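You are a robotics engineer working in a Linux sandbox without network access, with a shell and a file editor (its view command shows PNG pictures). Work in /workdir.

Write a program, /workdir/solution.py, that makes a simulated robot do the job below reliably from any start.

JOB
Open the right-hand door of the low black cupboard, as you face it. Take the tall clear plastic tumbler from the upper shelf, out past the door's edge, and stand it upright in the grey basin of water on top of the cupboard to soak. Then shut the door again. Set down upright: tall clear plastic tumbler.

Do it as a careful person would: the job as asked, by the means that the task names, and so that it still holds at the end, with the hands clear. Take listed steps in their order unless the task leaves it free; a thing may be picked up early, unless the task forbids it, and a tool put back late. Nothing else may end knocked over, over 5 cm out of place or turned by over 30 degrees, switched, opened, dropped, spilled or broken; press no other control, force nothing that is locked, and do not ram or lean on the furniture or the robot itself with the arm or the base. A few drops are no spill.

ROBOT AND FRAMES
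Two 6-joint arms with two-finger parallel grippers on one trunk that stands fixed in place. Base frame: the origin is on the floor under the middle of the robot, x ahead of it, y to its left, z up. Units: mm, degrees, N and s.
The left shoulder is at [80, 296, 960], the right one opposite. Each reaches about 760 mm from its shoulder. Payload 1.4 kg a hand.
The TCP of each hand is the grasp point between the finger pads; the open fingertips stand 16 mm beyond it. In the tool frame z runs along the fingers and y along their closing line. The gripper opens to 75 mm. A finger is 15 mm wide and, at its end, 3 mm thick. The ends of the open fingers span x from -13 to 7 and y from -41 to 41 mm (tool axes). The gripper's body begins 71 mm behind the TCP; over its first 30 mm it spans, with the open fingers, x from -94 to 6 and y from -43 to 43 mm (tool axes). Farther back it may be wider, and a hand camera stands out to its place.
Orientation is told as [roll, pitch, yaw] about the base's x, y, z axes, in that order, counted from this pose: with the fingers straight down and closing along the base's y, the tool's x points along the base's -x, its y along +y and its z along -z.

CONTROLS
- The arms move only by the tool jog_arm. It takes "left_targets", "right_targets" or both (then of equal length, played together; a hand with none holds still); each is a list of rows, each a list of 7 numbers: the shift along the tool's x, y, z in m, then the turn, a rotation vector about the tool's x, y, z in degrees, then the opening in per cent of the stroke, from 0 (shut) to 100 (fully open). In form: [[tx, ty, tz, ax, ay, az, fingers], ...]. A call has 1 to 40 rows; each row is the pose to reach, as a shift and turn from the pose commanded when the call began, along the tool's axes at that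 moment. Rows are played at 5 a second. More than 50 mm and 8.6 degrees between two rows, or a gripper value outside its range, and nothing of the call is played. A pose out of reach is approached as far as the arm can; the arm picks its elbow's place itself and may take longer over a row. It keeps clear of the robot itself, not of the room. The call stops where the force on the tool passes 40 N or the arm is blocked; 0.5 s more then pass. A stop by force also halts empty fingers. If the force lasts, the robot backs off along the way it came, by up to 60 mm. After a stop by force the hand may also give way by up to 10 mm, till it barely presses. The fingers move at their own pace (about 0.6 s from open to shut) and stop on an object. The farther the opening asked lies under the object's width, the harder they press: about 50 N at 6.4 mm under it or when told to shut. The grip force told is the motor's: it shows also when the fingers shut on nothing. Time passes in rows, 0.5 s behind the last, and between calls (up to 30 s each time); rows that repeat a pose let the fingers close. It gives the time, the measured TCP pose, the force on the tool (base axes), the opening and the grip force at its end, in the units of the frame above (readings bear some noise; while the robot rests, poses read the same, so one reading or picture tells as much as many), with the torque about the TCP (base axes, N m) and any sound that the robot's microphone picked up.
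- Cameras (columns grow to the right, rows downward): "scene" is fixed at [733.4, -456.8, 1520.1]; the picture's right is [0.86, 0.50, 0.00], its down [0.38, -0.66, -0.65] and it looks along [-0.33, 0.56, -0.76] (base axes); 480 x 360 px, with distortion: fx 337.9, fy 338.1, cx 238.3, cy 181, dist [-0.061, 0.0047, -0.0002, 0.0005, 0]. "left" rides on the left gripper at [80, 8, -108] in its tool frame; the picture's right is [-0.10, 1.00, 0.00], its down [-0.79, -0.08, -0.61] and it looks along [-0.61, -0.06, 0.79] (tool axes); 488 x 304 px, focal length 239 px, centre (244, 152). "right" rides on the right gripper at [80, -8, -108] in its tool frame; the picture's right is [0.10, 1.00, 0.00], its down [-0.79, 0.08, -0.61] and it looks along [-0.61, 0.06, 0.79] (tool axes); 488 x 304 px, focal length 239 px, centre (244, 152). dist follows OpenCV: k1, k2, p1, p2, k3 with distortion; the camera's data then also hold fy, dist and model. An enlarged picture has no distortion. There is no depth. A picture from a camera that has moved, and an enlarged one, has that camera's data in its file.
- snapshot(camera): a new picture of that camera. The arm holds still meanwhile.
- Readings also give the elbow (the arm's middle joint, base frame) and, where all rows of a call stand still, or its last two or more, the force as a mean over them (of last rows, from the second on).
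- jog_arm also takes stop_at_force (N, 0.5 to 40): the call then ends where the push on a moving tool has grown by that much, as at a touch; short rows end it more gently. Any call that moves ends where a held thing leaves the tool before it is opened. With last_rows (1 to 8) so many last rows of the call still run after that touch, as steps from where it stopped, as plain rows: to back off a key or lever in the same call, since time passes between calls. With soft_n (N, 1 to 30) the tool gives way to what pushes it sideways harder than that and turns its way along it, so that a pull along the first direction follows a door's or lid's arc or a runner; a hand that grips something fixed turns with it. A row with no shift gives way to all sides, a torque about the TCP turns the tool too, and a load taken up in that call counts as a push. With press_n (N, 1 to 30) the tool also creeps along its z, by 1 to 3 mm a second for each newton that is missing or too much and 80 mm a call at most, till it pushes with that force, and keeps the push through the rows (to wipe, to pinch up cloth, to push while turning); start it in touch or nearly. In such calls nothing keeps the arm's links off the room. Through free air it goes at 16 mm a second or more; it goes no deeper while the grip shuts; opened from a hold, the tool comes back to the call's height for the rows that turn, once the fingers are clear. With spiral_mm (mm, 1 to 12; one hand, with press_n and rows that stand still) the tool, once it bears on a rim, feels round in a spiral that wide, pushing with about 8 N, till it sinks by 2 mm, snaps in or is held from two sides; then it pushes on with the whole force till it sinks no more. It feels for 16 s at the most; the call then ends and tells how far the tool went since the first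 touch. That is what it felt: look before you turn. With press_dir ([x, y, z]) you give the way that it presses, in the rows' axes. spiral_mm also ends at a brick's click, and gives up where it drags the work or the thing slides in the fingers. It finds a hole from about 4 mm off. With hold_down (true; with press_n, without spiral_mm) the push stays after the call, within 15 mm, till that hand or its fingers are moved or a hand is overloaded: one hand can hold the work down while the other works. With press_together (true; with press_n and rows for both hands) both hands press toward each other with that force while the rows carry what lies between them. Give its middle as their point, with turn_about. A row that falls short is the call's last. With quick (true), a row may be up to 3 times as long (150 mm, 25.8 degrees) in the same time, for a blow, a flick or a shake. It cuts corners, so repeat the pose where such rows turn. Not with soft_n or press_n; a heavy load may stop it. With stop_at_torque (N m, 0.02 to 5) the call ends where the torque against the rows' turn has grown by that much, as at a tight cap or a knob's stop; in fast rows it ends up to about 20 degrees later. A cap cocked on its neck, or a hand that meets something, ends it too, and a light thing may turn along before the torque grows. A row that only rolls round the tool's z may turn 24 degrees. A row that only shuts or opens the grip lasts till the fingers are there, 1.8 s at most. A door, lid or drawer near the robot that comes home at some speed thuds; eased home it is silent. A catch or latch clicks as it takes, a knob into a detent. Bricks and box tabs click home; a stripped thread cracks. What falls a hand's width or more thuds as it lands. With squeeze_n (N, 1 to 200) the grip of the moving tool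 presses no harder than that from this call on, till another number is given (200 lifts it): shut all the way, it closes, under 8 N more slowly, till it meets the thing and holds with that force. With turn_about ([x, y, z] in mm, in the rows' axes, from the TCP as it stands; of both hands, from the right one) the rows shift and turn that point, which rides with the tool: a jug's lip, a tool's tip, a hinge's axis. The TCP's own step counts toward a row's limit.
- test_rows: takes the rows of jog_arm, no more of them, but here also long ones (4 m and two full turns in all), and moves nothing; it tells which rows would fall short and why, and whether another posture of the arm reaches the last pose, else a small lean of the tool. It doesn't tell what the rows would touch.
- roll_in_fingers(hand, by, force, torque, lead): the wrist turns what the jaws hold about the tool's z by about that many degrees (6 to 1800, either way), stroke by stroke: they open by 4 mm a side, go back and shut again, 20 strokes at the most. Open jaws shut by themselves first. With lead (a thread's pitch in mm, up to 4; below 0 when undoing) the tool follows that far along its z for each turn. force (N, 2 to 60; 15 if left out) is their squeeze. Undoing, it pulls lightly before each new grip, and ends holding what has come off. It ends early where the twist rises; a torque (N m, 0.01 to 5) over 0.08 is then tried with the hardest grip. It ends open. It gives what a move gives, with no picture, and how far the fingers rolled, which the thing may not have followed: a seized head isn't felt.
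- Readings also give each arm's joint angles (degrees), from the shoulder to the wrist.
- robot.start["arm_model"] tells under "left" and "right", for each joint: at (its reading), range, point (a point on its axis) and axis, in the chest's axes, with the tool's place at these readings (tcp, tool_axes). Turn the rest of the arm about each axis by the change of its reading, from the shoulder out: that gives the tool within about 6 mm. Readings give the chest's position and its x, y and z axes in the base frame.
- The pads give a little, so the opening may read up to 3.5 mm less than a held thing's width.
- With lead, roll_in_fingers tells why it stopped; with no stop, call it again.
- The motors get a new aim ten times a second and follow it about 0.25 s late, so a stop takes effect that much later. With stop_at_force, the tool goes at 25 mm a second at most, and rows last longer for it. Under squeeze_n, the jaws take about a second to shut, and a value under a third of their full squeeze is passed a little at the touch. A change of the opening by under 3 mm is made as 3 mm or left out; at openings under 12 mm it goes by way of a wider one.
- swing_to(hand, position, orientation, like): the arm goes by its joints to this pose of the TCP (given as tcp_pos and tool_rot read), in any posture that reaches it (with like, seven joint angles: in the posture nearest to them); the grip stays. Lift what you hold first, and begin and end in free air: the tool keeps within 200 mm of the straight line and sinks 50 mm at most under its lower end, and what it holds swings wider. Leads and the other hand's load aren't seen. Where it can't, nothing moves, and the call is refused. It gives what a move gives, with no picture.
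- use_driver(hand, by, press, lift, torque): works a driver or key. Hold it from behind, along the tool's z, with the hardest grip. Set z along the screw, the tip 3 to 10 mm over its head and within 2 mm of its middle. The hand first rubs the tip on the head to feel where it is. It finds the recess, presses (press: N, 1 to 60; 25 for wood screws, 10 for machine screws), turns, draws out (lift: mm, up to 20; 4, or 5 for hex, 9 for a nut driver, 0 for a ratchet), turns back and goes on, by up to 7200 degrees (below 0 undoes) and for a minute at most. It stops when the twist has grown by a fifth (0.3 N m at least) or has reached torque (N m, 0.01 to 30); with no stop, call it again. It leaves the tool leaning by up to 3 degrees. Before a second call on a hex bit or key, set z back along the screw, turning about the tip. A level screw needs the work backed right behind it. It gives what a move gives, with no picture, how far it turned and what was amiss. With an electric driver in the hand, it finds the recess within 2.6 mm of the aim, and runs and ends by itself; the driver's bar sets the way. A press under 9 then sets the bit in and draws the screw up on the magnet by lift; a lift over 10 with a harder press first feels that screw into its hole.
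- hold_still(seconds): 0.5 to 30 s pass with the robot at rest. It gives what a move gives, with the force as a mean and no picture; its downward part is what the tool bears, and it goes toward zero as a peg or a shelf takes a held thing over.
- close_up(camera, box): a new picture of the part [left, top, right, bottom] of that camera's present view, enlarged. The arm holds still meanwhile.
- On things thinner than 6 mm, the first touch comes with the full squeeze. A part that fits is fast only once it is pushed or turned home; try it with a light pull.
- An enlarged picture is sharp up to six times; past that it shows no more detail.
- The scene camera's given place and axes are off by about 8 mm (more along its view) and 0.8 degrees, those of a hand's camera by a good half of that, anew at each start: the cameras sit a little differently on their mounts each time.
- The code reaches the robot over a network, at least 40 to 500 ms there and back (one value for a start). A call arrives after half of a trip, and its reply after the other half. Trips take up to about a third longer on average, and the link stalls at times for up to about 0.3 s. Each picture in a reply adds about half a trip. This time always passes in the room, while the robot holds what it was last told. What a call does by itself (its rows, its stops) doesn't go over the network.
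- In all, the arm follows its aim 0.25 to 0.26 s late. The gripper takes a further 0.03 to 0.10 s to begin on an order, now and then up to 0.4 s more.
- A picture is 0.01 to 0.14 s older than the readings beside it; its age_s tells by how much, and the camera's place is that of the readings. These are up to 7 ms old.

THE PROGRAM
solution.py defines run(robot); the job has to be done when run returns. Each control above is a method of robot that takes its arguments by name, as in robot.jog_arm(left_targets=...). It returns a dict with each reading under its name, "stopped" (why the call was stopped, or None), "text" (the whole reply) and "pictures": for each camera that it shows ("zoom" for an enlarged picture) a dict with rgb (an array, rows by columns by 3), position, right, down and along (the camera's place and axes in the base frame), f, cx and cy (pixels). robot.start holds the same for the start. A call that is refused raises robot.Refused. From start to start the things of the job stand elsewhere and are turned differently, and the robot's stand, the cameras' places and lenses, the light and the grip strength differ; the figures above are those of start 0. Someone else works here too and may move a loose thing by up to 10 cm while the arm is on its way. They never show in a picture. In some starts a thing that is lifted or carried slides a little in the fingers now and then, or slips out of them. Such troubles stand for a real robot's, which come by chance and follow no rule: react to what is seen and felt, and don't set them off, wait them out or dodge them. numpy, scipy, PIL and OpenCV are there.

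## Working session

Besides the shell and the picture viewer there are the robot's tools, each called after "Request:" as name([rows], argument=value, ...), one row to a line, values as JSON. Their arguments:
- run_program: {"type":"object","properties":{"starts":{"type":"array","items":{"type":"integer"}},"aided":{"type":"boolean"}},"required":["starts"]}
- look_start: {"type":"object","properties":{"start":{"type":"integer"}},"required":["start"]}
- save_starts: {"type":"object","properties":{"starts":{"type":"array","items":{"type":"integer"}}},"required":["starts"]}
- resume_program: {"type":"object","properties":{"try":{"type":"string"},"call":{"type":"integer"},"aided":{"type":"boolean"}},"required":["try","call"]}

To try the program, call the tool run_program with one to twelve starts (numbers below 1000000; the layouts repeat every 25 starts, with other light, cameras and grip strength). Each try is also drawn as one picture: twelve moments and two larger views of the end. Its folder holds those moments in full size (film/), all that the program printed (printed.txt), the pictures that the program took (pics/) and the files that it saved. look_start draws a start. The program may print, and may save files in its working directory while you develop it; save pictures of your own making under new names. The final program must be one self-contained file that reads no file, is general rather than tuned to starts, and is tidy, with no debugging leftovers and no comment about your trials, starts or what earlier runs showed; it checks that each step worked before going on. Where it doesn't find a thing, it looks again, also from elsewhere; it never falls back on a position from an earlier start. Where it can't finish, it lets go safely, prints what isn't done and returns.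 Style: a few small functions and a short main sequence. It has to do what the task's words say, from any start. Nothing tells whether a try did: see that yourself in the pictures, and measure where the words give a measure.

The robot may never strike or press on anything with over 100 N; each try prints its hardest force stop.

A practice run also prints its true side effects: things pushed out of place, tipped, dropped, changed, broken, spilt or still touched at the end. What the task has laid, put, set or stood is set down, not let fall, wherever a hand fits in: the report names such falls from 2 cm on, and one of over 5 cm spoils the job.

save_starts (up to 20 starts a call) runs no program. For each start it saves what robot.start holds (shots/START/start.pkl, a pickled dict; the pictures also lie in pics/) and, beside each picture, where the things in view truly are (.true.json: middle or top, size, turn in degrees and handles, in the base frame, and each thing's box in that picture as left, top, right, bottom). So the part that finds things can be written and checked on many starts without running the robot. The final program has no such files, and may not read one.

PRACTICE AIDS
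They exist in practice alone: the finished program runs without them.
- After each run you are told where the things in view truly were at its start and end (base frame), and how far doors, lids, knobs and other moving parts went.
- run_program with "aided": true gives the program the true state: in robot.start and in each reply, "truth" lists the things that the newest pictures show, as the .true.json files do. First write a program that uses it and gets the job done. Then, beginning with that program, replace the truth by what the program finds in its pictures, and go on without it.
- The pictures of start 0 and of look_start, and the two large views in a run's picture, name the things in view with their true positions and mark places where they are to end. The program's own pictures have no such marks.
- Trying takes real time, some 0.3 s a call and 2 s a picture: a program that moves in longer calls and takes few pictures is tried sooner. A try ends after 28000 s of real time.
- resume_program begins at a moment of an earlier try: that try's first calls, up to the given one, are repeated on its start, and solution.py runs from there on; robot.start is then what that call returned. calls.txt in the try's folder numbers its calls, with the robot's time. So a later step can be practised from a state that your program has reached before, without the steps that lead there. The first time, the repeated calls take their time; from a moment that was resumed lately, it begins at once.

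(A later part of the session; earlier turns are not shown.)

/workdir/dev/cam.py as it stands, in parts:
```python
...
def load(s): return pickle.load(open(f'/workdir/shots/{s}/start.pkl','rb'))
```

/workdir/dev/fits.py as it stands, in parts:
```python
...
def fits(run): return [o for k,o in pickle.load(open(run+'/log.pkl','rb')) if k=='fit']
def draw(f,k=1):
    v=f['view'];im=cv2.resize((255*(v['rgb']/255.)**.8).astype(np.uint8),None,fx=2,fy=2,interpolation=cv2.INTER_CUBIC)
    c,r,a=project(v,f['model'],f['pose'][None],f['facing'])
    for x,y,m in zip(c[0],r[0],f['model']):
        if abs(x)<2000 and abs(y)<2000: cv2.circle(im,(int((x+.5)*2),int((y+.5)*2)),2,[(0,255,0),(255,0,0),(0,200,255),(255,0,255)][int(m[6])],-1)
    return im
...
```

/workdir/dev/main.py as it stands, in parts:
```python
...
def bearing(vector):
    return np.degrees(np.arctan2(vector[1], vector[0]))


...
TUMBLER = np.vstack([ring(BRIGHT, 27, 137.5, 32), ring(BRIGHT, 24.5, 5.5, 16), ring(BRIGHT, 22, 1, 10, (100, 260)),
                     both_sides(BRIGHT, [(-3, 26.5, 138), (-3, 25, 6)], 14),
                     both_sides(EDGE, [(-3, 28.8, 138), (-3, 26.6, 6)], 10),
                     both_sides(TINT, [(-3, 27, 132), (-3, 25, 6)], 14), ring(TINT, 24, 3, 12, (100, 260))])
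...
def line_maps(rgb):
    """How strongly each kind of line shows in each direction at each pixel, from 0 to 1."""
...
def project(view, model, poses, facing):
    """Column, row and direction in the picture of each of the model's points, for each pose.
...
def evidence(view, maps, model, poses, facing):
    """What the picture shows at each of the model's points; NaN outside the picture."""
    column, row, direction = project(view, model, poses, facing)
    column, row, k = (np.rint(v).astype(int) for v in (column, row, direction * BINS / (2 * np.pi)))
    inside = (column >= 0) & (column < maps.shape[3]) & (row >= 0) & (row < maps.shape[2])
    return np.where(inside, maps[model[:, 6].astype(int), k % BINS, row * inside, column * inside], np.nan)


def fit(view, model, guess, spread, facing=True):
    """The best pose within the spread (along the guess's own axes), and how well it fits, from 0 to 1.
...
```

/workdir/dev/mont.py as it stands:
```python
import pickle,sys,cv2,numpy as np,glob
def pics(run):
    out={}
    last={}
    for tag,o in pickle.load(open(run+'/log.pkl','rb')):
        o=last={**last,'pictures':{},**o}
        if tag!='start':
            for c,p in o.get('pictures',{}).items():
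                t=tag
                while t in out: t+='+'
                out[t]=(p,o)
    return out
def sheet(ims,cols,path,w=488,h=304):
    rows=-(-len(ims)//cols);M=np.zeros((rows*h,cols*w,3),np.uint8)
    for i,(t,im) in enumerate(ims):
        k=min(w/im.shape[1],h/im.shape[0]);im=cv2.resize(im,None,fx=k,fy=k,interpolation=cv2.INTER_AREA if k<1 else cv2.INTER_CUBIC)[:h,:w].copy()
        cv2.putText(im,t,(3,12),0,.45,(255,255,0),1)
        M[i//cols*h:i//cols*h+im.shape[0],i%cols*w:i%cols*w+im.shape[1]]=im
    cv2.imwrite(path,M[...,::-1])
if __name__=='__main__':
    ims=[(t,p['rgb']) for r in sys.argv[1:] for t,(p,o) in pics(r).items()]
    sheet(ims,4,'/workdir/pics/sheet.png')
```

Request:
run_program(starts=[35,45,69,64,65,74,56,67])

```text
start 35: the program ran to its end; ended at 120 s after 82 calls; force stops 0; side effects: none; picture: runs/020_start35/film.png
truly, at the start (base frame, mm): right black cupboard door middle [499.0, 189.0, 441.0], turned to 0.0 degrees (shut 0.0, open 108.0); water basin top [696.0, 236.0, 804.0], turned 168.0 degrees; carton front flap middle [397.0, 466.0, 998.0], turned to -0.0 degrees (shut 0.0, open 200.0); carton right flap middle [467.0, 434.0, 994.0], turned to -0.0 degrees (shut 0.0, open 200.0); spares carton middle [431.0, 488.0, 896.0], turned -57.0 degrees; carton back flap middle [465.0, 510.0, 998.0], turned to -0.0 degrees (shut 0.0, open 200.0); water basin middle [696.0, 236.0, 829.0], turned 168.0 degrees
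truly, at the end (base frame, mm): right black cupboard door middle [498.0, 189.0, 441.0], turned to 0.0 degrees (shut 0.0, open 108.0); tall tumbler middle [701.0, 230.0, 874.0], turned -77.0 degrees; water basin top [696.0, 236.0, 804.0], turned 168.0 degrees; carton front flap middle [397.0, 466.0, 998.0], turned to -0.0 degrees (shut 0.0, open 200.0); carton right flap middle [467.0, 434.0, 994.0], turned to -0.0 degrees (shut 0.0, open 200.0); carton back flap middle [465.0, 510.0, 998.0], turned to -0.0 degrees (shut 0.0, open 200.0); spares carton middle [431.0, 488.0, 896.0], turned -57.0 degrees; left black cupboard door middle [217.0, 470.0, 441.0], turned to 0.0 degrees (shut 0.0, open 108.0); water basin middle [696.0, 236.0, 829.0], turned 168.0 degrees
truly, parts that move: right black cupboard door turns from 0 (shut) to 108 (open) degrees: 0 at the start, 0 to 89.2 on the way, 0 at the end; carton front flap turns from 0 (shut) to 200 (open) degrees: -0 at the start, -0 to -0 on the way, -0 at the end; carton right flap turns from 0 (shut) to 200 (open) degrees: -0 at the start, -0 to -0 on the way, -0 at the end; carton back flap turns from 0 (shut) to 200 (open) degrees: -0 at the start, -0 to -0 on the way, -0 at the end; left black cupboard door turns from 0 (shut) to 108 (open) degrees: 0 at the start, 0 to 0 on the way, 0 at the end

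start 45: the program ran to its end; ended at 120 s after 84 calls; force stops 0; side effects: none; picture: runs/020_start45/film.png
truly, at the start (base frame, mm): right black cupboard door middle [640.0, 118.0, 441.0], turned to 0.0 degrees (shut 0.0, open 108.0); water basin top [744.0, 249.0, 804.0], turned 137.0 degrees; carton front flap middle [539.0, 395.0, 998.0], turned to -0.0 degrees (shut 0.0, open 200.0); carton right flap middle [608.0, 363.0, 994.0], turned to -0.0 degrees (shut 0.0, open 200.0); spares carton middle [573.0, 417.0, 896.0], turned -57.0 degrees; carton back flap middle [607.0, 440.0, 998.0], turned to -0.0 degrees (shut 0.0, open 200.0)
truly, at the end (base frame, mm): right black cupboard door middle [640.0, 118.0, 441.0], turned to 0.0 degrees (shut 0.0, open 108.0); tall tumbler middle [752.0, 245.0, 874.0], turned -61.0 degrees; water basin top [744.0, 249.0, 804.0], turned 137.0 degrees; carton front flap middle [539.0, 395.0, 998.0], turned to -0.0 degrees (shut 0.0, open 200.0); carton right flap middle [608.0, 363.0, 994.0], turned to -0.0 degrees (shut 0.0, open 200.0); carton back flap middle [607.0, 440.0, 998.0], turned to -0.0 degrees (shut 0.0, open 200.0); spares carton middle [573.0, 417.0, 896.0], turned -57.0 degrees; water basin middle [744.0, 249.0, 829.0], turned 137.0 degrees; left black cupboard door middle [358.0, 400.0, 441.0], turned to 0.0 degrees (shut 0.0, open 108.0)
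truly, parts that move: right black cupboard door turns from 0 (shut) to 108 (open) degrees: 0 at the start, 0 to 89.3 on the way, 0 at the end; carton front flap turns from 0 (shut) to 200 (open) degrees: -0 at the start, -0 to -0 on the way, -0 at the end; carton right flap turns from 0 (shut) to 200 (open) degrees: -0 at the start, -0 to -0 on the way, -0 at the end; carton back flap turns from 0 (shut) to 200 (open) degrees: -0 at the start, -0 to -0 on the way, -0 at the end; left black cupboard door turns from 0 (shut) to 108 (open) degrees: 0 at the start, 0 to 0 on the way, 0 at the end

start 69: the program ran to its end; ended at 138 s after 84 calls; force stops 0; side effects: none; picture: runs/020_start69/film.png
truly, at the start (base frame, mm): right black cupboard door middle [499.0, 188.0, 441.0], turned to 0.0 degrees (shut 0.0, open 108.0); carton front flap middle [397.0, 466.0, 998.0], turned to -0.0 degrees (shut 0.0, open 200.0); carton right flap middle [467.0, 433.0, 994.0], turned to -0.0 degrees (shut 0.0, open 200.0); spares carton middle [431.0, 488.0, 896.0], turned -57.0 degrees; carton back flap middle [465.0, 510.0, 998.0], turned to -0.0 degrees (shut 0.0, open 200.0); water basin middle [699.0, 352.0, 829.0], turned 12.0 degrees
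truly, at the end (base frame, mm): right black cupboard door middle [499.0, 188.0, 441.0], turned to 0.0 degrees (shut 0.0, open 108.0); tall tumbler middle [697.0, 356.0, 874.0], turned 95.0 degrees; water basin top [699.0, 352.0, 804.0], turned 12.0 degrees; carton front flap middle [397.0, 466.0, 998.0], turned to -0.0 degrees (shut 0.0, open 200.0); carton right flap middle [467.0, 433.0, 994.0], turned to -0.0 degrees (shut 0.0, open 200.0); carton back flap middle [465.0, 510.0, 998.0], turned to -0.0 degrees (shut 0.0, open 200.0); spares carton middle [431.0, 488.0, 896.0], turned -57.0 degrees; left black cupboard door middle [217.0, 470.0, 441.0], turned to 0.0 degrees (shut 0.0, open 108.0)
truly, parts that move: right black cupboard door turns from 0 (shut) to 108 (open) degrees: 0 at the start, 0 to 88.6 on the way, 0 at the end; carton front flap turns from 0 (shut) to 200 (open) degrees: -0 at the start, -0 to -0 on the way, -0 at the end; carton right flap turns from 0 (shut) to 200 (open) degrees: -0 at the start, -0 to -0 on the way, -0 at the end; carton back flap turns from 0 (shut) to 200 (open) degrees: -0 at the start, -0 to -0 on the way, -0 at the end; left black cupboard door turns from 0 (shut) to 108 (open) degrees: 0 at the start, 0 to 0 on the way, 0 at the end

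start 64: the program ran to its end; ended at 135 s after 85 calls; force stops 0; side effects: none; picture: runs/020_start64/film.png
truly, at the start (base frame, mm): right black cupboard door middle [534.0, 224.0, 441.0], turned to 0.0 degrees (shut 0.0, open 108.0); carton front flap middle [433.0, 501.0, 998.0], turned to -0.0 degrees (shut 0.0, open 200.0); carton right flap middle [502.0, 469.0, 994.0], turned to -0.0 degrees (shut 0.0, open 200.0); spares carton middle [467.0, 523.0, 896.0], turned -57.0 degrees; carton back flap middle [501.0, 545.0, 998.0], turned to -0.0 degrees (shut 0.0, open 200.0)
truly, at the end (base frame, mm): right black cupboard door middle [534.0, 224.0, 441.0], turned to 0.0 degrees (shut 0.0, open 108.0); tall tumbler middle [733.0, 360.0, 874.0], turned -84.0 degrees; water basin top [727.0, 346.0, 804.0], turned -31.0 degrees; carton front flap middle [433.0, 501.0, 998.0], turned to -0.0 degrees (shut 0.0, open 200.0); carton right flap middle [502.0, 469.0, 994.0], turned to -0.0 degrees (shut 0.0, open 200.0); carton back flap middle [501.0, 545.0, 998.0], turned to -0.0 degrees (shut 0.0, open 200.0); spares carton middle [467.0, 523.0, 896.0], turned -57.0 degrees; left black cupboard door middle [252.0, 506.0, 441.0], turned to 0.0 degrees (shut 0.0, open 108.0)
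truly, parts that move: right black cupboard door turns from 0 (shut) to 108 (open) degrees: 0 at the start, 0 to 89 on the way, 0 at the end; carton front flap turns from 0 (shut) to 200 (open) degrees: -0 at the start, -0 to -0 on the way, -0 at the end; carton right flap turns from 0 (shut) to 200 (open) degrees: -0 at the start, -0 to -0 on the way, -0 at the end; carton back flap turns from 0 (shut) to 200 (open) degrees: -0 at the start, -0 to -0 on the way, -0 at the end; left black cupboard door turns from 0 (shut) to 108 (open) degrees: 0 at the start, 0 to 0 on the way, 0 at the end

start 65: the program ran to its end; ended at 146 s after 83 calls; force stops 0; side effects: none; picture: runs/020_start65/film.png
truly, at the start (base frame, mm): right black cupboard door middle [534.0, 153.0, 441.0], turned to 0.0 degrees (shut 0.0, open 108.0); water basin top [737.0, 229.0, 804.0], turned -89.0 degrees; carton front flap middle [432.0, 431.0, 998.0], turned to -0.0 degrees (shut 0.0, open 200.0); carton right flap middle [502.0, 398.0, 994.0], turned to -0.0 degrees (shut 0.0, open 200.0); spares carton middle [467.0, 453.0, 896.0], turned -57.0 degrees; carton back flap middle [501.0, 475.0, 998.0], turned to -0.0 degrees (shut 0.0, open 200.0)
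truly, at the end (base frame, mm): right black cupboard door middle [534.0, 153.0, 441.0], turned to 0.0 degrees (shut 0.0, open 108.0); tall tumbler middle [616.0, 207.0, 519.0], turned -117.0 degrees; water basin top [737.0, 229.0, 804.0], turned -89.0 degrees; carton front flap middle [432.0, 431.0, 998.0], turned to -0.0 degrees (shut 0.0, open 200.0); carton right flap middle [502.0, 398.0, 994.0], turned to -0.0 degrees (shut 0.0, open 200.0); carton back flap middle [501.0, 475.0, 998.0], turned to -0.0 degrees (shut 0.0, open 200.0); spares carton middle [467.0, 453.0, 896.0], turned -57.0 degrees; paper cup middle [575.0, 323.0, 505.0], turned -68.0 degrees; left black cupboard door middle [252.0, 435.0, 441.0], turned to 0.0 degrees (shut 0.0, open 108.0); water basin middle [737.0, 229.0, 829.0], turned -89.0 degrees
truly, parts that move: right black cupboard door turns from 0 (shut) to 108 (open) degrees: 0 at the start, 0 to 88 on the way, 0 at the end; carton front flap turns from 0 (shut) to 200 (open) degrees: -0 at the start, -0 to -0 on the way, -0 at the end; carton right flap turns from 0 (shut) to 200 (open) degrees: -0 at the start, -0 to -0 on the way, -0 at the end; carton back flap turns from 0 (shut) to 200 (open) degrees: -0 at the start, -0 to -0 on the way, -0 at the end; left black cupboard door turns from 0 (shut) to 108 (open) degrees: 0 at the start, 0 to 0 on the way, 0 at the end
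Not done: standing the tumbler in the basin (the tumbler could not be gripped)

start 74: the program ran to its end; ended at 139 s after 86 calls; force stops 0; side effects: none; picture: runs/020_start74/film.png
truly, at the start (base frame, mm): right black cupboard door middle [534.0, 224.0, 441.0], turned to 0.0 degrees (shut 0.0, open 108.0); water basin top [646.0, 318.0, 804.0], turned 34.0 degrees; carton front flap middle [433.0, 501.0, 998.0], turned to -0.0 degrees (shut 0.0, open 200.0); carton right flap middle [502.0, 469.0, 994.0], turned to -0.0 degrees (shut 0.0, open 200.0); spares carton middle [467.0, 523.0, 896.0], turned -57.0 degrees; carton back flap middle [501.0, 545.0, 998.0], turned to -0.0 degrees (shut 0.0, open 200.0); water basin middle [646.0, 318.0, 829.0], turned 34.0 degrees
truly, at the end (base frame, mm): right black cupboard door middle [534.0, 224.0, 441.0], turned to 0.0 degrees (shut 0.0, open 108.0); tall tumbler middle [658.0, 311.0, 874.0], turned 70.0 degrees; water basin top [646.0, 318.0, 804.0], turned 34.0 degrees; carton front flap middle [433.0, 501.0, 998.0], turned to -0.0 degrees (shut 0.0, open 200.0); carton right flap middle [502.0, 469.0, 994.0], turned to -0.0 degrees (shut 0.0, open 200.0); carton back flap middle [501.0, 545.0, 998.0], turned to -0.0 degrees (shut 0.0, open 200.0); water basin middle [646.0, 318.0, 829.0], turned 34.0 degrees; spares carton middle [467.0, 523.0, 896.0], turned -57.0 degrees; left black cupboard door middle [252.0, 506.0, 441.0], turned to 0.0 degrees (shut 0.0, open 108.0)
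truly, parts that move: right black cupboard door turns from 0 (shut) to 108 (open) degrees: 0 at the start, 0 to 89.1 on the way, 0 at the end; carton front flap turns from 0 (shut) to 200 (open) degrees: -0 at the start, -0 to -0 on the way, -0 at the end; carton right flap turns from 0 (shut) to 200 (open) degrees: -0 at the start, -0 to -0 on the way, -0 at the end; carton back flap turns from 0 (shut) to 200 (open) degrees: -0 at the start, -0 to -0 on the way, -0 at the end; left black cupboard door turns from 0 (shut) to 108 (open) degrees: 0 at the start, 0 to 0 on the way, 0 at the end

start 56: the program ran to its end; ended at 143 s after 83 calls; force stops 0; side effects: none; picture: runs/020_start56/film.png
truly, at the start (base frame, mm): right black cupboard door middle [569.0, 118.0, 441.0], turned to 0.0 degrees (shut 0.0, open 108.0); water basin top [787.0, 245.0, 804.0], turned 28.0 degrees; carton front flap middle [468.0, 395.0, 998.0], turned to -0.0 degrees (shut 0.0, open 200.0); carton right flap middle [537.0, 363.0, 994.0], turned to -0.0 degrees (shut 0.0, open 200.0); spares carton middle [502.0, 417.0, 896.0], turned -57.0 degrees; carton back flap middle [536.0, 439.0, 998.0], turned to -0.0 degrees (shut 0.0, open 200.0)
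truly, at the end (base frame, mm): right black cupboard door middle [569.0, 118.0, 441.0], turned to 0.0 degrees (shut 0.0, open 108.0); tall tumbler middle [803.0, 230.0, 874.0], turned -96.0 degrees; water basin top [787.0, 245.0, 804.0], turned 28.0 degrees; carton front flap middle [463.0, 396.0, 998.0], turned to -0.0 degrees (shut 0.0, open 200.0); carton right flap middle [532.0, 362.0, 994.0], turned to -0.0 degrees (shut 0.0, open 200.0); carton back flap middle [533.0, 438.0, 998.0], turned to -0.0 degrees (shut 0.0, open 200.0); spares carton middle [498.0, 417.0, 896.0], turned -59.0 degrees; left black cupboard door middle [287.0, 400.0, 441.0], turned to 0.0 degrees (shut 0.0, open 108.0)
truly, parts that move: right black cupboard door turns from 0 (shut) to 108 (open) degrees: 0 at the start, 0 to 89.3 on the way, 0 at the end; carton front flap turns from 0 (shut) to 200 (open) degrees: -0 at the start, -0 to -0 on the way, -0 at the end; carton right flap turns from 0 (shut) to 200 (open) degrees: -0 at the start, -0 to -0 on the way, -0 at the end; carton back flap turns from 0 (shut) to 200 (open) degrees: -0 at the start, -0 to -0 on the way, -0 at the end; left black cupboard door turns from 0 (shut) to 108 (open) degrees: 0 at the start, 0 to 0 on the way, 0 at the end

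start 67: the program ran to its end; ended at 135 s after 83 calls; force stops 0; side effects: none; picture: runs/020_start67/film.png
truly, at the start (base frame, mm): right black cupboard door middle [569.0, 188.0, 441.0], turned to 0.0 degrees (shut 0.0, open 108.0); water basin top [776.0, 337.0, 804.0], turned 91.0 degrees; carton front flap middle [468.0, 466.0, 998.0], turned to -0.0 degrees (shut 0.0, open 200.0); carton right flap middle [537.0, 433.0, 994.0], turned to -0.0 degrees (shut 0.0, open 200.0); spares carton middle [502.0, 488.0, 896.0], turned -57.0 degrees; carton back flap middle [536.0, 510.0, 998.0], turned to -0.0 degrees (shut 0.0, open 200.0)
truly, at the end (base frame, mm): right black cupboard door middle [569.0, 188.0, 441.0], turned to 0.0 degrees (shut 0.0, open 108.0); tall tumbler middle [783.0, 332.0, 874.0], turned -92.0 degrees; water basin top [776.0, 337.0, 804.0], turned 91.0 degrees; carton front flap middle [468.0, 466.0, 998.0], turned to -0.0 degrees (shut 0.0, open 200.0); carton right flap middle [537.0, 433.0, 994.0], turned to -0.0 degrees (shut 0.0, open 200.0); carton back flap middle [536.0, 510.0, 998.0], turned to -0.0 degrees (shut 0.0, open 200.0); spares carton middle [502.0, 488.0, 896.0], turned -57.0 degrees; left black cupboard door middle [287.0, 470.0, 441.0], turned to 0.0 degrees (shut 0.0, open 108.0)
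truly, parts that move: right black cupboard door turns from 0 (shut) to 108 (open) degrees: 0 at the start, 0 to 90.5 on the way, 0 at the end; carton front flap turns from 0 (shut) to 200 (open) degrees: -0 at the start, -0 to -0 on the way, -0 at the end; carton right flap turns from 0 (shut) to 200 (open) degrees: -0 at the start, -0 to -0 on the way, -0 at the end; carton back flap turns from 0 (shut) to 200 (open) degrees: -0 at the start, -0 to -0 on the way, -0 at the end; left black cupboard door turns from 0 (shut) to 108 (open) degrees: 0 at the start, 0 to 0 on the way, 0 at the end
```

```bash
cd /workdir; python dev/rep.py '020*' | cut -c1-230; grep -E "tumbler|close_in|plan" runs/020_start65/notes.txt | cut -c1-200 | head -50
```

```text
020_start35 find_cD:72 calibrF:84,88 grip_hD:77,66 find_bB:78,61 find_tT:52 close_T:65,76,73,70,64 held_tT:51,43 check_B:82 check_T:39
       plan [72.4 20. 5. ] local [ 64. 347. 455.] hinge [627. 54. 0.] yaw 45.4
      width 56.7..56.8 stems [113, 112] tilts [[-0.0, 1.0], [0.0, 0.0]]
      shut calls 8 click at [7]
020_start45 find_cD:72 calibrF:80,89 grip_hD:69,67 find_bB:77,74 find_tT:51 close_T:52,62,62,63,57 held_tT:55,46 check_B:82 check_T:43
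       plan [38.9 20. 0. ] local [ 55. 250. 449.] hinge [776. -21. 0.] yaw 44.9
      width 56.3..56.3 stems [113, 113] tilts [[-1.0, -1.0], [-1.0, -1.0]]
      shut calls 7 click at [6]
020_start56 find_cD:73 calibrF:80,89 grip_hD:81,60 find_bB:70,75 find_tT:51 close_T:63,68,67,63,58 held_tT:50,44 check_B:75 check_T:40
       plan [45.4 12. 0. ] local [ 58. 262. 450.] hinge [695. -12. 0.] yaw 45.4
      width 56.8..56.8 stems [113, 114] tilts [[-1.0, 1.0], [-1.0, 0.0]]
      shut calls 8 click at [7]
020_start64 find_cD:71 calibrF:84,86 grip_hD:77,66 find_bB:76,76 find_tT:56 close_T:66,67,71,69,61 held_tT:53,36 check_B:82 check_T:36
       plan [78.4 12. 5. ] local [ 76. 358. 455.] hinge [661. 88. 0.] yaw 45.4
      width 55.4..56.5 stems [113, 110] tilts [[-2.0, 2.0], [-1.0, 1.0]]
      shut calls 8 click at [7]
020_start65 find_cD:71 calibrF:82,89,88,88,88,88 grip_hD:77,62 find_bB:74 find_tT:49,49,42,43,51,48,44,43,51 close_T:57,57,56,62,56,62,57
       plan [35.8 12. 0. ] local [164. 153. 447.] hinge [663. 15. 0.] yaw 44.8
       plan [35.8 12. 0. ] local [161. 151. 449.] hinge [663. 15. 0.] yaw 44.8
       plan [38.8 12. 0. ] local [152. 151. 450.] hinge [663. 15. 0.] yaw 44.8
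       plan [35.8 12. 0. ] local [158. 152. 446.] hinge [663. 15. 0.] yaw 44.8
       plan [38.8 12. 0. ] local [151. 151. 449.] hinge [663. 15. 0.] yaw 44.8
      shut calls 8 click at [7]
      PRINTED Not done: standing the tumbler in the basin (the tumbler could not be gripped)
020_start67 find_cD:74 calibrF:85,89 grip_hD:78,62 find_bB:78,77 find_tT:51 close_T:53,63,59,59,55 held_tT:52,43 check_B:81 check_T:40
       plan [45. 20. 0.] local [ 67. 281. 447.] hinge [706. 43. 0.] yaw 45.0
      width 56.4..56.8 stems [131, 133] tilts [[-1.0, -1.0], [-1.0, -1.0]]
      shut calls 9 click at [8]
020_start69 find_cD:76 calibrF:83,87 grip_hD:77,64 find_bB:75,73 find_tT:50 close_T:57,72,72,70,68 held_tT:54,43 check_B:77 check_T:39
       plan [71.7 12. 5. ] local [ 94. 359. 462.] hinge [628. 49. 0.] yaw 44.7
      width 55.8..56.0 stems [130, 128] tilts [[-5.0, 6.0], [-7.0, 8.0]]
      shut calls 9 click at [8]
020_start74 find_cD:77 calibrF:83,89 grip_hD:78,68 find_bB:79,78 find_tT:37,48 close_T:46,62,59,58,55 held_tT:52,43 check_B:82 check_T:41
       plan [36.2 20. 0. ] local [ 64. 111. 446.] hinge [665. 84. 0.] yaw 45.2
      width 55.4..55.4 stems [112, 110] tilts [[-0.0, -1.0], [1.0, -0.0]]
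      shut calls 9 click at [8]
 25 soak_tumbler   t36 l [408.  82. 744.] hd 44 pt 42 err [-1. -4.  4.] 1 F [-1.  0.  3.] w 74.9  
 26 find_tumbler   t38 l [407.  82. 611.] hd 45 pt 42 err [-2. -5.  1.] 1 F [-3.  4.  4.] w 74.9  
    fit find_tumbler ['TUMBLER'] q 0.49 [671.5 239.2 447.   44.8   3.5  -2.5] -guess [ 64. -30.  -2.]
    plan [35.8 12.   0. ] local [164. 153. 447.] hinge [663.  15.   0.] yaw 44.8
 29 close_in       t46 l [573. 170. 579.] hd 35 pt 28 err [ 1. -0.  5.] 1 F [-3.  1.  4.] w 74.9  
    fit close_in ['TUMBLER'] q 0.57 [640.7 217.8 458.9  44.8   2.6  -2.3] -guess [-31. -21.  12.]
 31 take_tumbler   t48 l [573. 170. 579.] hd 35 pt 28 err [ 1. -0.  5.] 1 F [-2.  0.  3.] w 74.9  
 32 take_tumbler   t52 l [407.  92. 604.] hd 45 pt 41 err [-1.  6. -6.] 1 F [ 2. -2. -4.] w 74.9  
 33 find_tumbler   t52 l [407.  92. 604.] hd 45 pt 41 err [-1.  6. -6.] 1 F [ 2. -1. -3.] w 74.9  
    fit find_tumbler ['TUMBLER'] q 0.49 [670.  235.4 448.7  44.8   4.7  -1.8] -guess [ 63. -34.  -0.]
    plan [35.8 12.   0. ] local [161. 151. 449.] hinge [663.  15.   0.] yaw 44.8
 36 close_in       t61 l [570. 155. 590.] hd 35 pt 28 err [ 0. -1.  7.] 1 F [-6.  3.  7.] w 74.9  
    fit close_in ['TUMBLER'] q 0.57 [641.9 221.1 457.   44.8   2.9  -2.2] -guess [-28. -14.   8.]
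 38 take_tumbler   t63 l [571. 154. 590.] hd 34 pt 28 err [ 1. -2.  8.] 1 F [-5.  2.  7.] w 74.9  
 39 take_tumbler   t66 l [407.  91. 606.] hd 45 pt 41 err [-1.  5. -4.] 1 F [ 2. -2. -4.] w 74.9  
 40 find_tumbler   t66 l [407.  91. 606.] hd 45 pt 41 err [-1.  5. -4.] 1 F [ 1. -1. -3.] w 74.9  
    fit find_tumbler ['TUMBLER'] q 0.42 [672.7 235.6 447.5  44.8   4.1  -2. ] -guess [ 66. -34.  -2.]
 43 find_tumbler   t69 l [432.  64. 614.] hd 58 pt 42 err [ 2. -1.  4.] 1 F [-4.  5.  4.] w 74.9  
    fit find_tumbler ['TUMBLER'] q 0.43 [655.7 251.5 449.3  44.8   5.5  -2.2] -guess [ 49. -18.   0.]
 45 find_tumbler   t72 l [434.  63. 604.] hd 36 pt 42 err [-3.  5. -6.] 1 F [ 2. -4. -4.] w 74.9  
    fit find_tumbler ['TUMBLER'] q 0.51 [663.9 229.  449.6  44.8   3.8  -1.8] -guess [ 57. -41.   1.]
    plan [38.8 12.   0. ] local [152. 151. 450.] hinge [663.  15.   0.] yaw 44.8
 47 close_in       t80 l [569. 141. 589.] hd 37 pt 28 err [-0. -5.  6.] 1 F [-2.  0.  2.] w 74.9  
    fit close_in ['TUMBLER'] q 0.56 [639.7 222.5 456.3  44.8   3.1  -2. ] -guess [-24.  -7.   7.]
 49 close_in       t82 l [583. 175. 567.] hd 38 pt 16 err [ 1. -5.  3.] 1 F [-2. -0.  2.] w 74.9  
    fit close_in ['TUMBLER'] q 0.62 [617.9 207.4 454.6  44.8   3.   -1.6] -guess [-22. -15.  -2.]
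 51 take_tumbler   t83 l [583. 176. 567.] hd 38 pt 16 err [ 1. -5.  3.] 1 F [-3.  0.  3.] w 74.9  
 52 take_tumbler   t87 l [436.  65. 604.] hd 36 pt 42 err [-1.  7. -6.] 1 F [ 2. -3. -6.] w 74.9  
 53 find_tumbler   t88 l [406.  90. 604.] hd 45 pt 43 err [-3.  3. -6.] 1 F [ 3. -3. -5.] w 74.9  
    fit find_tumbler ['TUMBLER'] q 0.48 [668.  233.9 446.5  44.8   4.   -1.7] -guess [ 61. -36.  -3.]
    plan [35.8 12.   0. ] local [158. 152. 446.] hinge [663.  15.   0.] yaw 44.8
 56 close_in       t96 l [571. 156. 586.] hd 35 pt 27 err [ 2. -2.  6.] 1 F [-4.  1.  5.] w 74.9  
    fit close_in ['TUMBLER'] q 0.56 [642.  221.4 457.4  44.8   3.   -1.3] -guess [-26. -13.  11.]
 58 close_in       t99 l [583. 174. 570.] hd 35 pt 15 err [ 4. -5.  5.] 1 F [-1.  1.  4.] w 74.9  
    fit close_in ['TUMBLER'] q 0.62 [618.9 209.4 456.7  44.8   2.9  -1.7] -guess [-23. -12.  -1.]
 60 take_tumbler   t100 l [583. 174. 570.] hd 35 pt 15 err [ 4. -5.  6.] 1 F [-2. -1.  3.] w 74.9  
 61 take_tumbler   t104 l [405.  94. 604.] hd 46 pt 41 err [-4.  7. -6.] 2 F [ 0.  0. -3.] w 74.9  
 62 find_tumbler   t105 l [405.  94. 604.] hd 46 pt 41 err [-4.  7. -6.] 2 F [ 0. -1. -3.] w 74.9  
    fit find_tumbler ['TUMBLER'] q 0.44 [668.7 232.3 448.9  44.8   3.6  -2.5] -guess [ 62. -37.  -0.]
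 65 find_tumbler   t108 l [432.  64. 614.] hd 58 pt 42 err [ 2. -1.  4.] 1 F [-4.  7.  4.] w 74.9  
    fit find_tumbler ['TUMBLER'] q 0.43 [656.9 251.5 451.9  44.8   5.1  -3.1] -guess [ 50. -18.   3.]
 67 find_tumbler   t110 l [434.  63. 604.] hd 36 pt 42 err [-3.  5. -6.] 1 F [ 2. -3. -4.] w 74.9  
    fit find_tumbler ['TUMBLER'] q 0.51 [663.4 228.7 449.3  44.8   3.6  -1.8] -guess [ 56. -41.   0.]
    plan [38.8 12.   0. ] local [151. 151. 449.] hinge [663.  15.   0.] yaw 44.8
 69 close_in       t118 l [571. 140. 591.] hd 37 pt 28 err [ 2. -5.  7.] 1 F [ 0. -1.  1.] w 74.9  
    fit close_in ['TUMBLER'] q 0.57 [628.5 215.8 453.4  44.8   2.9  -0.9] -guess [-35. -13.   4.]
 71 take_tumbler   t120 l [571. 140. 590.] hd 37 pt 28 err [ 2. -5.  7.] 1 F [-2.  1.  3.] w 74.9  
 72 take_tumbler   t122 l [435.  64. 604.] hd 36 pt 42 err [-1.  6. -6.] 1 F [ 2. -1. -4.] w 74.9  
```

```bash
cd /workdir; cat dev/fits.py; python dev/fits.py runs/020_start65 find_tumbler close_in
```

```text
import sys,pickle,glob,cv2,numpy as np
from main import project
from mont import sheet
def fits(run): return [o for k,o in pickle.load(open(run+'/log.pkl','rb')) if k=='fit']
def draw(f,k=1):
    v=f['view'];im=cv2.resize((255*(v['rgb']/255.)**.8).astype(np.uint8),None,fx=2,fy=2,interpolation=cv2.INTER_CUBIC)
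    c,r,a=project(v,f['model'],f['pose'][None],f['facing'])
    for x,y,m in zip(c[0],r[0],f['model']):
        if abs(x)<2000 and abs(y)<2000: cv2.circle(im,(int((x+.5)*2),int((y+.5)*2)),2,[(0,255,0),(255,0,0),(0,200,255),(255,0,255)][int(m[6])],-1)
    return im
if __name__=='__main__':
    sel=[a for a in sys.argv[1:] if not a[0].isdigit()];ims=[]
    for pat in [a for a in sys.argv[1:] if a[0].isdigit()]:
      for r in sorted(glob.glob('/workdir/runs/'+pat)):
        for f in fits(r):
            if not sel or f['who'] in sel: ims.append(('%s #%d %s %s %.2f'%(r.split('start')[-1],f['n'],f['who'],f['name'],f['q']),draw(f)))
    sheet(ims[:28],4,'/workdir/pics/sheet.png')Traceback (most recent call last):
  File "/workdir/dev/fits.py", line 17, in <module>
    sheet(ims[:28],4,'/workdir/pics/sheet.png')
    ~~~~~^^^^^^^^^^^^^^^^^^^^^^^^^^^^^^^^^^^^^^
  File "/workdir/dev/mont.py", line 19, in sheet
    cv2.imwrite(path,M[...,::-1])
    ~~~~~~~~~~~^^^^^^^^^^^^^^^^^^
cv2.error: OpenCV(4.12.0) /io/opencv/modules/imgcodecs/src/loadsave.cpp:1146: error: (-215:Assertion failed) !_img.empty() in function 'imwrite'
```

```bash
cd /workdir/dev; python - <<'E'
from fits import *
F=[f for f in fits('/workdir/runs/020_start65') if f['who'] in('find_tumbler','close_in')]
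sheet([('#%d %s %.2f'%(f['n'],f['who'],f['q']),draw(f)) for f in [F[0],F[1],F[5],F[6],F[7],F[8]]],2,'/workdir/pics/sheet.png')
import pickle;print(pickle.load(open('lay.pkl','rb'))[15])
E
```

```text
{'h': [669.0, 6.0], 'b': [737.0, 229.0], 't': [616.0, 207.0, 519.0]}
```

View /workdir/pics/sheet.png

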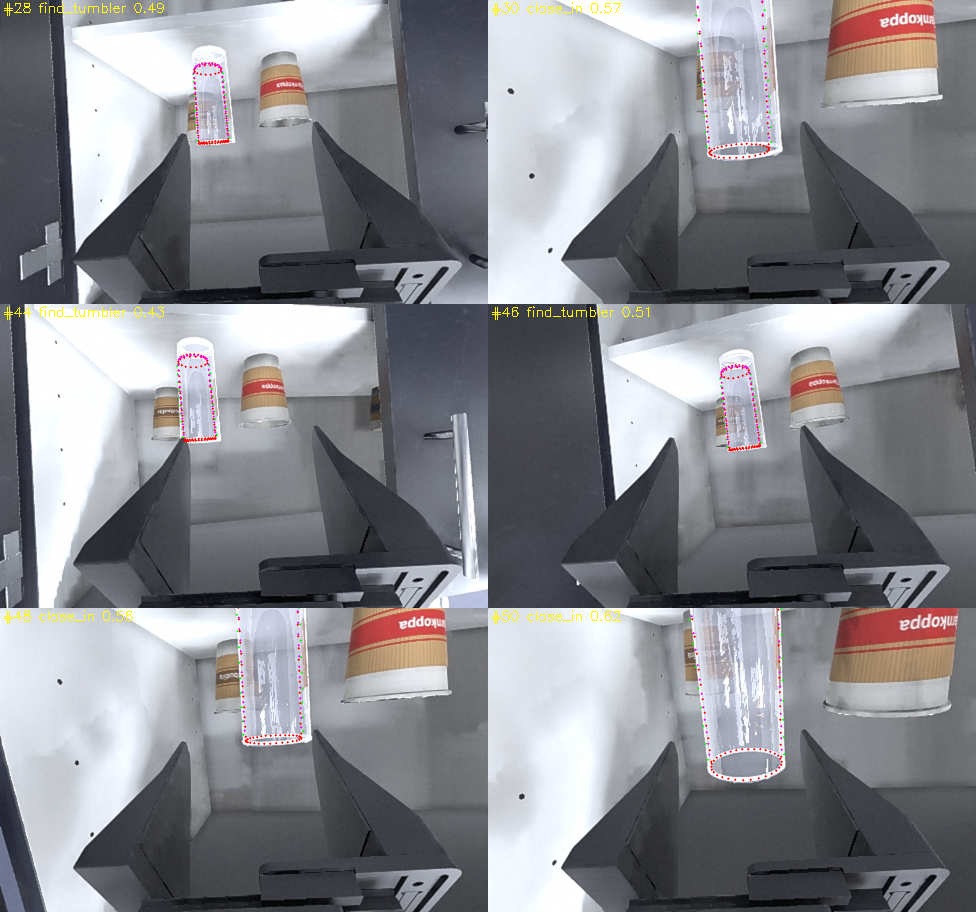

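```bash
cd /workdir/dev; cat t26.py | head -50; python - <<'E'
from fits import *
from main import *
F=[f for f in fits('/workdir/runs/020_start65') if f['who'] in('find_tumbler','close_in')]
np.set_printoptions(suppress=True,precision=2,linewidth=200)
parts=np.cumsum([0,32,16,10,28,20,28,12]);ims=[]
for f in (F[0],F[1],F[6]):
    v=f['view'];m=line_maps(v['rgb'])
    p,q=fit(v,TUMBLER,np.r_[618,209,453,45,3,-2],[6,6,8,0,3,3])
    for pp in (f['pose'],p):
        e=evidence(v,m,TUMBLER,pp[None],True)[0]
        print(pp,'%.2f'%np.nanmean(e),np.array([np.nanmean(e[a:b]) for a,b in zip(parts,parts[1:])]))
    c,r,_=project(v,TUMBLER,p[None],True);x,y=int(c.mean()),int(r.mean())
    ims.append(cv2.resize(v['rgb'][max(y-70,0):max(y-70,0)+140,x-50:x+50],None,fx=4,fy=4,interpolation=cv2.INTER_CUBIC))
cv2.imwrite('/workdir/pics/sheet.png',np.hstack(ims)[...,::-1])
E
```

```text
from t23 import *
D=[d for d in D if d[1]['who']=='find_tumbler']
def one(i):
    r,f,t=D[i]
    p,q=fit(f['view'],TUMBLER,f['guess'],f['spread']);p2,q2=fit(f['view'],TUMBLER,np.r_[t,f['guess'][3],0,0],[12,12,12,0,7,7])
    c,w,_=project(f['view'],TUMBLER,p2[None],True);m=np.zeros(f['view']['rgb'].shape[:2],np.uint8)
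    cv2.fillConvexPoly(m,cv2.convexHull(np.int32(np.c_[c[0],w[0]])),1);m=cv2.dilate(m,np.ones((11,11)))
    v={**f['view'],'rgb':cv2.inpaint(f['view']['rgb'],m,3,cv2.INPAINT_TELEA)}
    return p,q,q2,fit(v,TUMBLER,f['guess'],f['spread'])[1]
if __name__=='__main__':
    cv2.setNumThreads(1)
    with Pool(2) as p: R=p.map(one,range(len(D)))
    for (r,f,t),(p,q,q2,qn) in zip(D,R):
        e=(p[:3]-t)@turn(z=45);print(r,f['n'],'%.2f %.2f neg %.2f'%(q,q2,qn),e)
[671.47 239.16 447.    44.81   3.53  -2.47] 0.49 [0.62 0.02 0.   0.4  0.51 0.75 0.7 ]
[618.39 208.3  451.93  45.     3.8   -2.79] 0.42 [0.59 0.08 0.21 0.37 0.67 0.5  0.07]
[640.73 217.81 458.9   44.81   2.59  -2.34] 0.57 [0.6   nan  nan 0.38 0.67 0.64  nan]
[617.35 206.75 451.52  45.     2.38  -1.06] 0.63 [0.75  nan  nan 0.47 0.84 0.46  nan]
[663.92 229.03 449.57  44.81   3.77  -1.75] 0.51 [0.77 0.   0.06 0.4  0.54 0.74 0.6 ]
[620.47 204.03 453.19  45.     3.86  -2.09] 0.48 [0.69 0.08 0.25 0.43 0.66 0.52 0.32]<stdin>:11: RuntimeWarning: Mean of empty slice
```

View /workdir/pics/sheet.png

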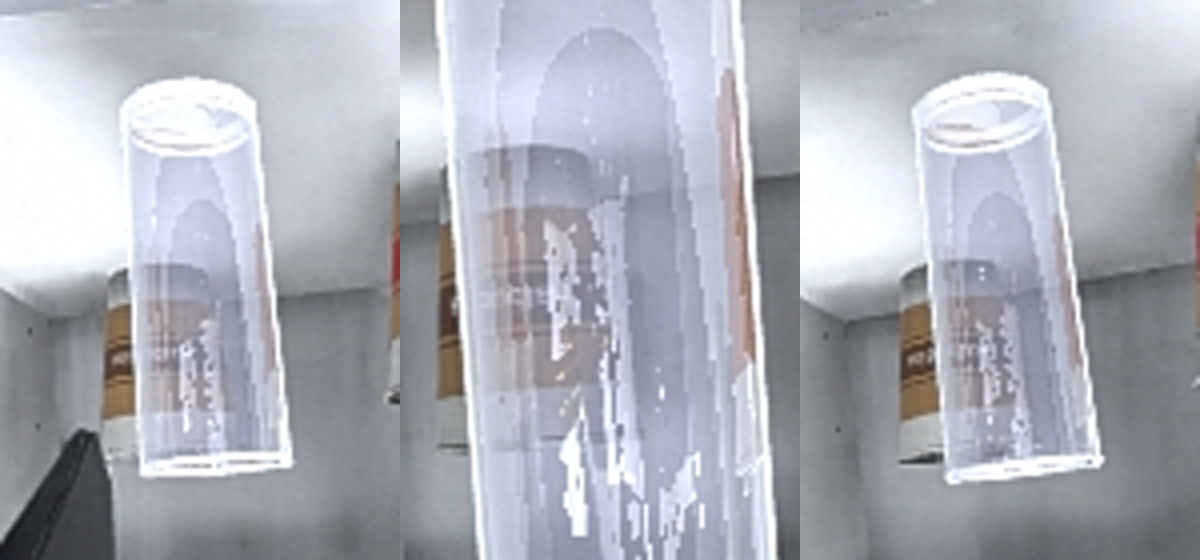

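```bash
cd /workdir/dev; nproc; cat t23.py | head -24
```

```text
2
import main,sys,glob,time
from main import *
from fits import fits
from multiprocessing import Pool
np.set_printoptions(suppress=True,precision=1,linewidth=200)
D=[]
for r in sorted(glob.glob('/workdir/runs/01[345]*')):
    for f in fits(r):
        if f['name']=='TUMBLER' and f['who'] in('find_tumbler','close_in') and not('41' in r and 49<f['n']<58):
            t=[t for t in f['truth'] if t['name']=='tall tumbler']
            if t: D.append((r[-2:],f,np.array(t[0]['centre'])-[0,0,70]))
def one(a):
    i,var=a;r,f,t=D[i];M=TUMBLER if var else TUMBLER[TUMBLER[:,6]<3]
    return [fit(f['view'],M,f['guess'],f['spread']) for _ in range(2)]
if __name__=='__main__':
  cv2.setNumThreads(1)
  for var in map(int,sys.argv[1:]):
    t0=time.time()
    with Pool(2) as p: R=p.map(one,[(i,var) for i in range(len(D))])
    for who in('find_tumbler','close_in'):
        I=[i for i in range(len(D)) if D[i][1]['who']==who]
        q=np.array([[x[1] for x in R[i]] for i in I]);e=np.array([[np.linalg.norm((x[0][:3]-D[i][2])[:2]) for x in R[i]] for i in I])
        d=[np.linalg.norm(R[i][0][0][:3]-R[i][1][0][:3]) for i in I]
        print(var,who,len(I),'q',np.percentile(q,[0,5,25,50])*100,'err',np.percentile(e,[50,90,97,100]),'dq',np.percentile(np.ptp(q,axis=1),[50,90,100])*100,'dpos',np.percentile(d,[50,90,100]),'%.0fs'%(time.time()-t0))
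```

```bash
cd /workdir/dev; cat > t31.py <<'E'
import main,sys,glob,time,pickle
from main import *
from fits import fits
from multiprocessing import Pool
np.set_printoptions(suppress=True,precision=0,linewidth=200)
lay=pickle.load(open('lay.pkl','rb'));D=[]
for r in sorted(glob.glob('/workdir/runs/0*')):
    if int(r.split('/')[-1][:3])<13 or not glob.glob(r+'/log.pkl'): continue
    s=int(r.split('start')[-1]);F=[f for f in fits(r) if f['name']=='TUMBLER' and f['who'] in('find_tumbler','close_in')][:6 if s==65 else 4]
    for f in F:
        t=np.r_[lay[s%25]['t'][:2],449]
        if f['truth']:
            tt=[x for x in f['truth'] if x['name']=='tall tumbler']
            if tt: t=np.array(tt[0]['centre'])-[0,0,70]
        if f['who']=='close_in' and np.linalg.norm((f['view']['tcp']-t)[:2])<55: continue
        D.append((r.split('/')[-1],f,t))
LUM=TUMBLER[TUMBLER[:,6]<3]
def one(a):
    i,var=a;r,f,t=D[i];v=f['view'];rng=np.random.default_rng(i)
    g,sp=(f['guess'],f['spread']) if f['who']=='find_tumbler' else (np.r_[t+rng.uniform(-1,1,3)*[40,40,0],f['guess'][3:]],[80,100,15,0,5,5])
    M={0:TUMBLER,1:TUMBLER[:-12],2:TUMBLER,3:LUM,4:np.vstack([LUM,LUM,TUMBLER[-40:-12]])}[var]
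    p,q=fit(v,M,g,sp)
    if var==2:
        p[3]=bearing(p[:3]-v['eye']);p,q2=fit(v,LUM,p,[75,12,15,0,4,4])
    return p,q
if __name__=='__main__':
  cv2.setNumThreads(1)
  for var in map(int,sys.argv[1:]):
    t0=time.time()
    with Pool(2) as p: R=p.map(one,[(i,var) for i in range(len(D))])
    for who in('find_tumbler','close_in'):
        I=[i for i in range(len(D)) if D[i][1]['who']==who]
        q=np.array([R[i][1] for i in I]);e=np.array([np.linalg.norm((R[i][0][:3]-D[i][2])[:2]) for i in I])
        print(var,who,len(I),'q',np.percentile(q,[0,5,25,50])*100,'err',np.percentile(e,[50,90,97,100]),[(D[i][0],D[i][1]['n'],int(x)) for i,x in zip(I,e) if x>28],'%.0fs'%(time.time()-t0))
E
python t31.py 0 1 2 3 4
```

```text
0 find_tumbler 36 q [36. 37. 43. 49.] err [ 6. 37. 65. 68.] [('020_start65', 28, 65), ('020_start65', 35, 56), ('020_start65', 42, 68), ('020_start65', 44, 60)] 37s
0 close_in 47 q [47. 49. 60. 64.] err [ 4.  9. 14. 29.] [('020_start65', 37, 29)] 37s
1 find_tumbler 36 q [36. 37. 42. 49.] err [ 6. 56. 71. 79.] [('014_start16', 26, 67), ('015_start41', 26, 59), ('020_start65', 28, 79), ('020_start65', 35, 52), ('020_start65', 42, 70), ('020_start65', 44, 51)] 36s
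1 close_in 47 q [49. 52. 62. 65.] err [ 4.  8. 14. 29.] [('020_start65', 37, 28)] 36s
2 find_tumbler 36 q [36. 37. 43. 50.] err [ 6. 18. 68. 74.] [('015_start41', 26, 65), ('015_start49', 26, 74), ('020_start65', 42, 67)] 67s
2 close_in 47 q [47. 49. 60. 64.] err [ 5.  8. 10. 16.] [] 67s
3 find_tumbler 36 q [28. 30. 38. 51.] err [  6.  46. 132. 149.] [('014_start16', 26, 121), ('015_start41', 26, 132), ('015_start49', 26, 72), ('020_start65', 35, 149)] 32s
3 close_in 47 q [48. 53. 64. 71.] err [ 4.  8. 10. 16.] [] 32s
4 find_tumbler 36 q [33. 34. 40. 50.] err [  5.  46. 129. 135.] [('014_start16', 26, 131), ('015_start41', 26, 135), ('015_start49', 26, 71), ('020_start65', 42, 80)] 51s
4 close_in 47 q [50. 53. 63. 68.] err [ 5.  8. 10. 16.] [] 51s
```

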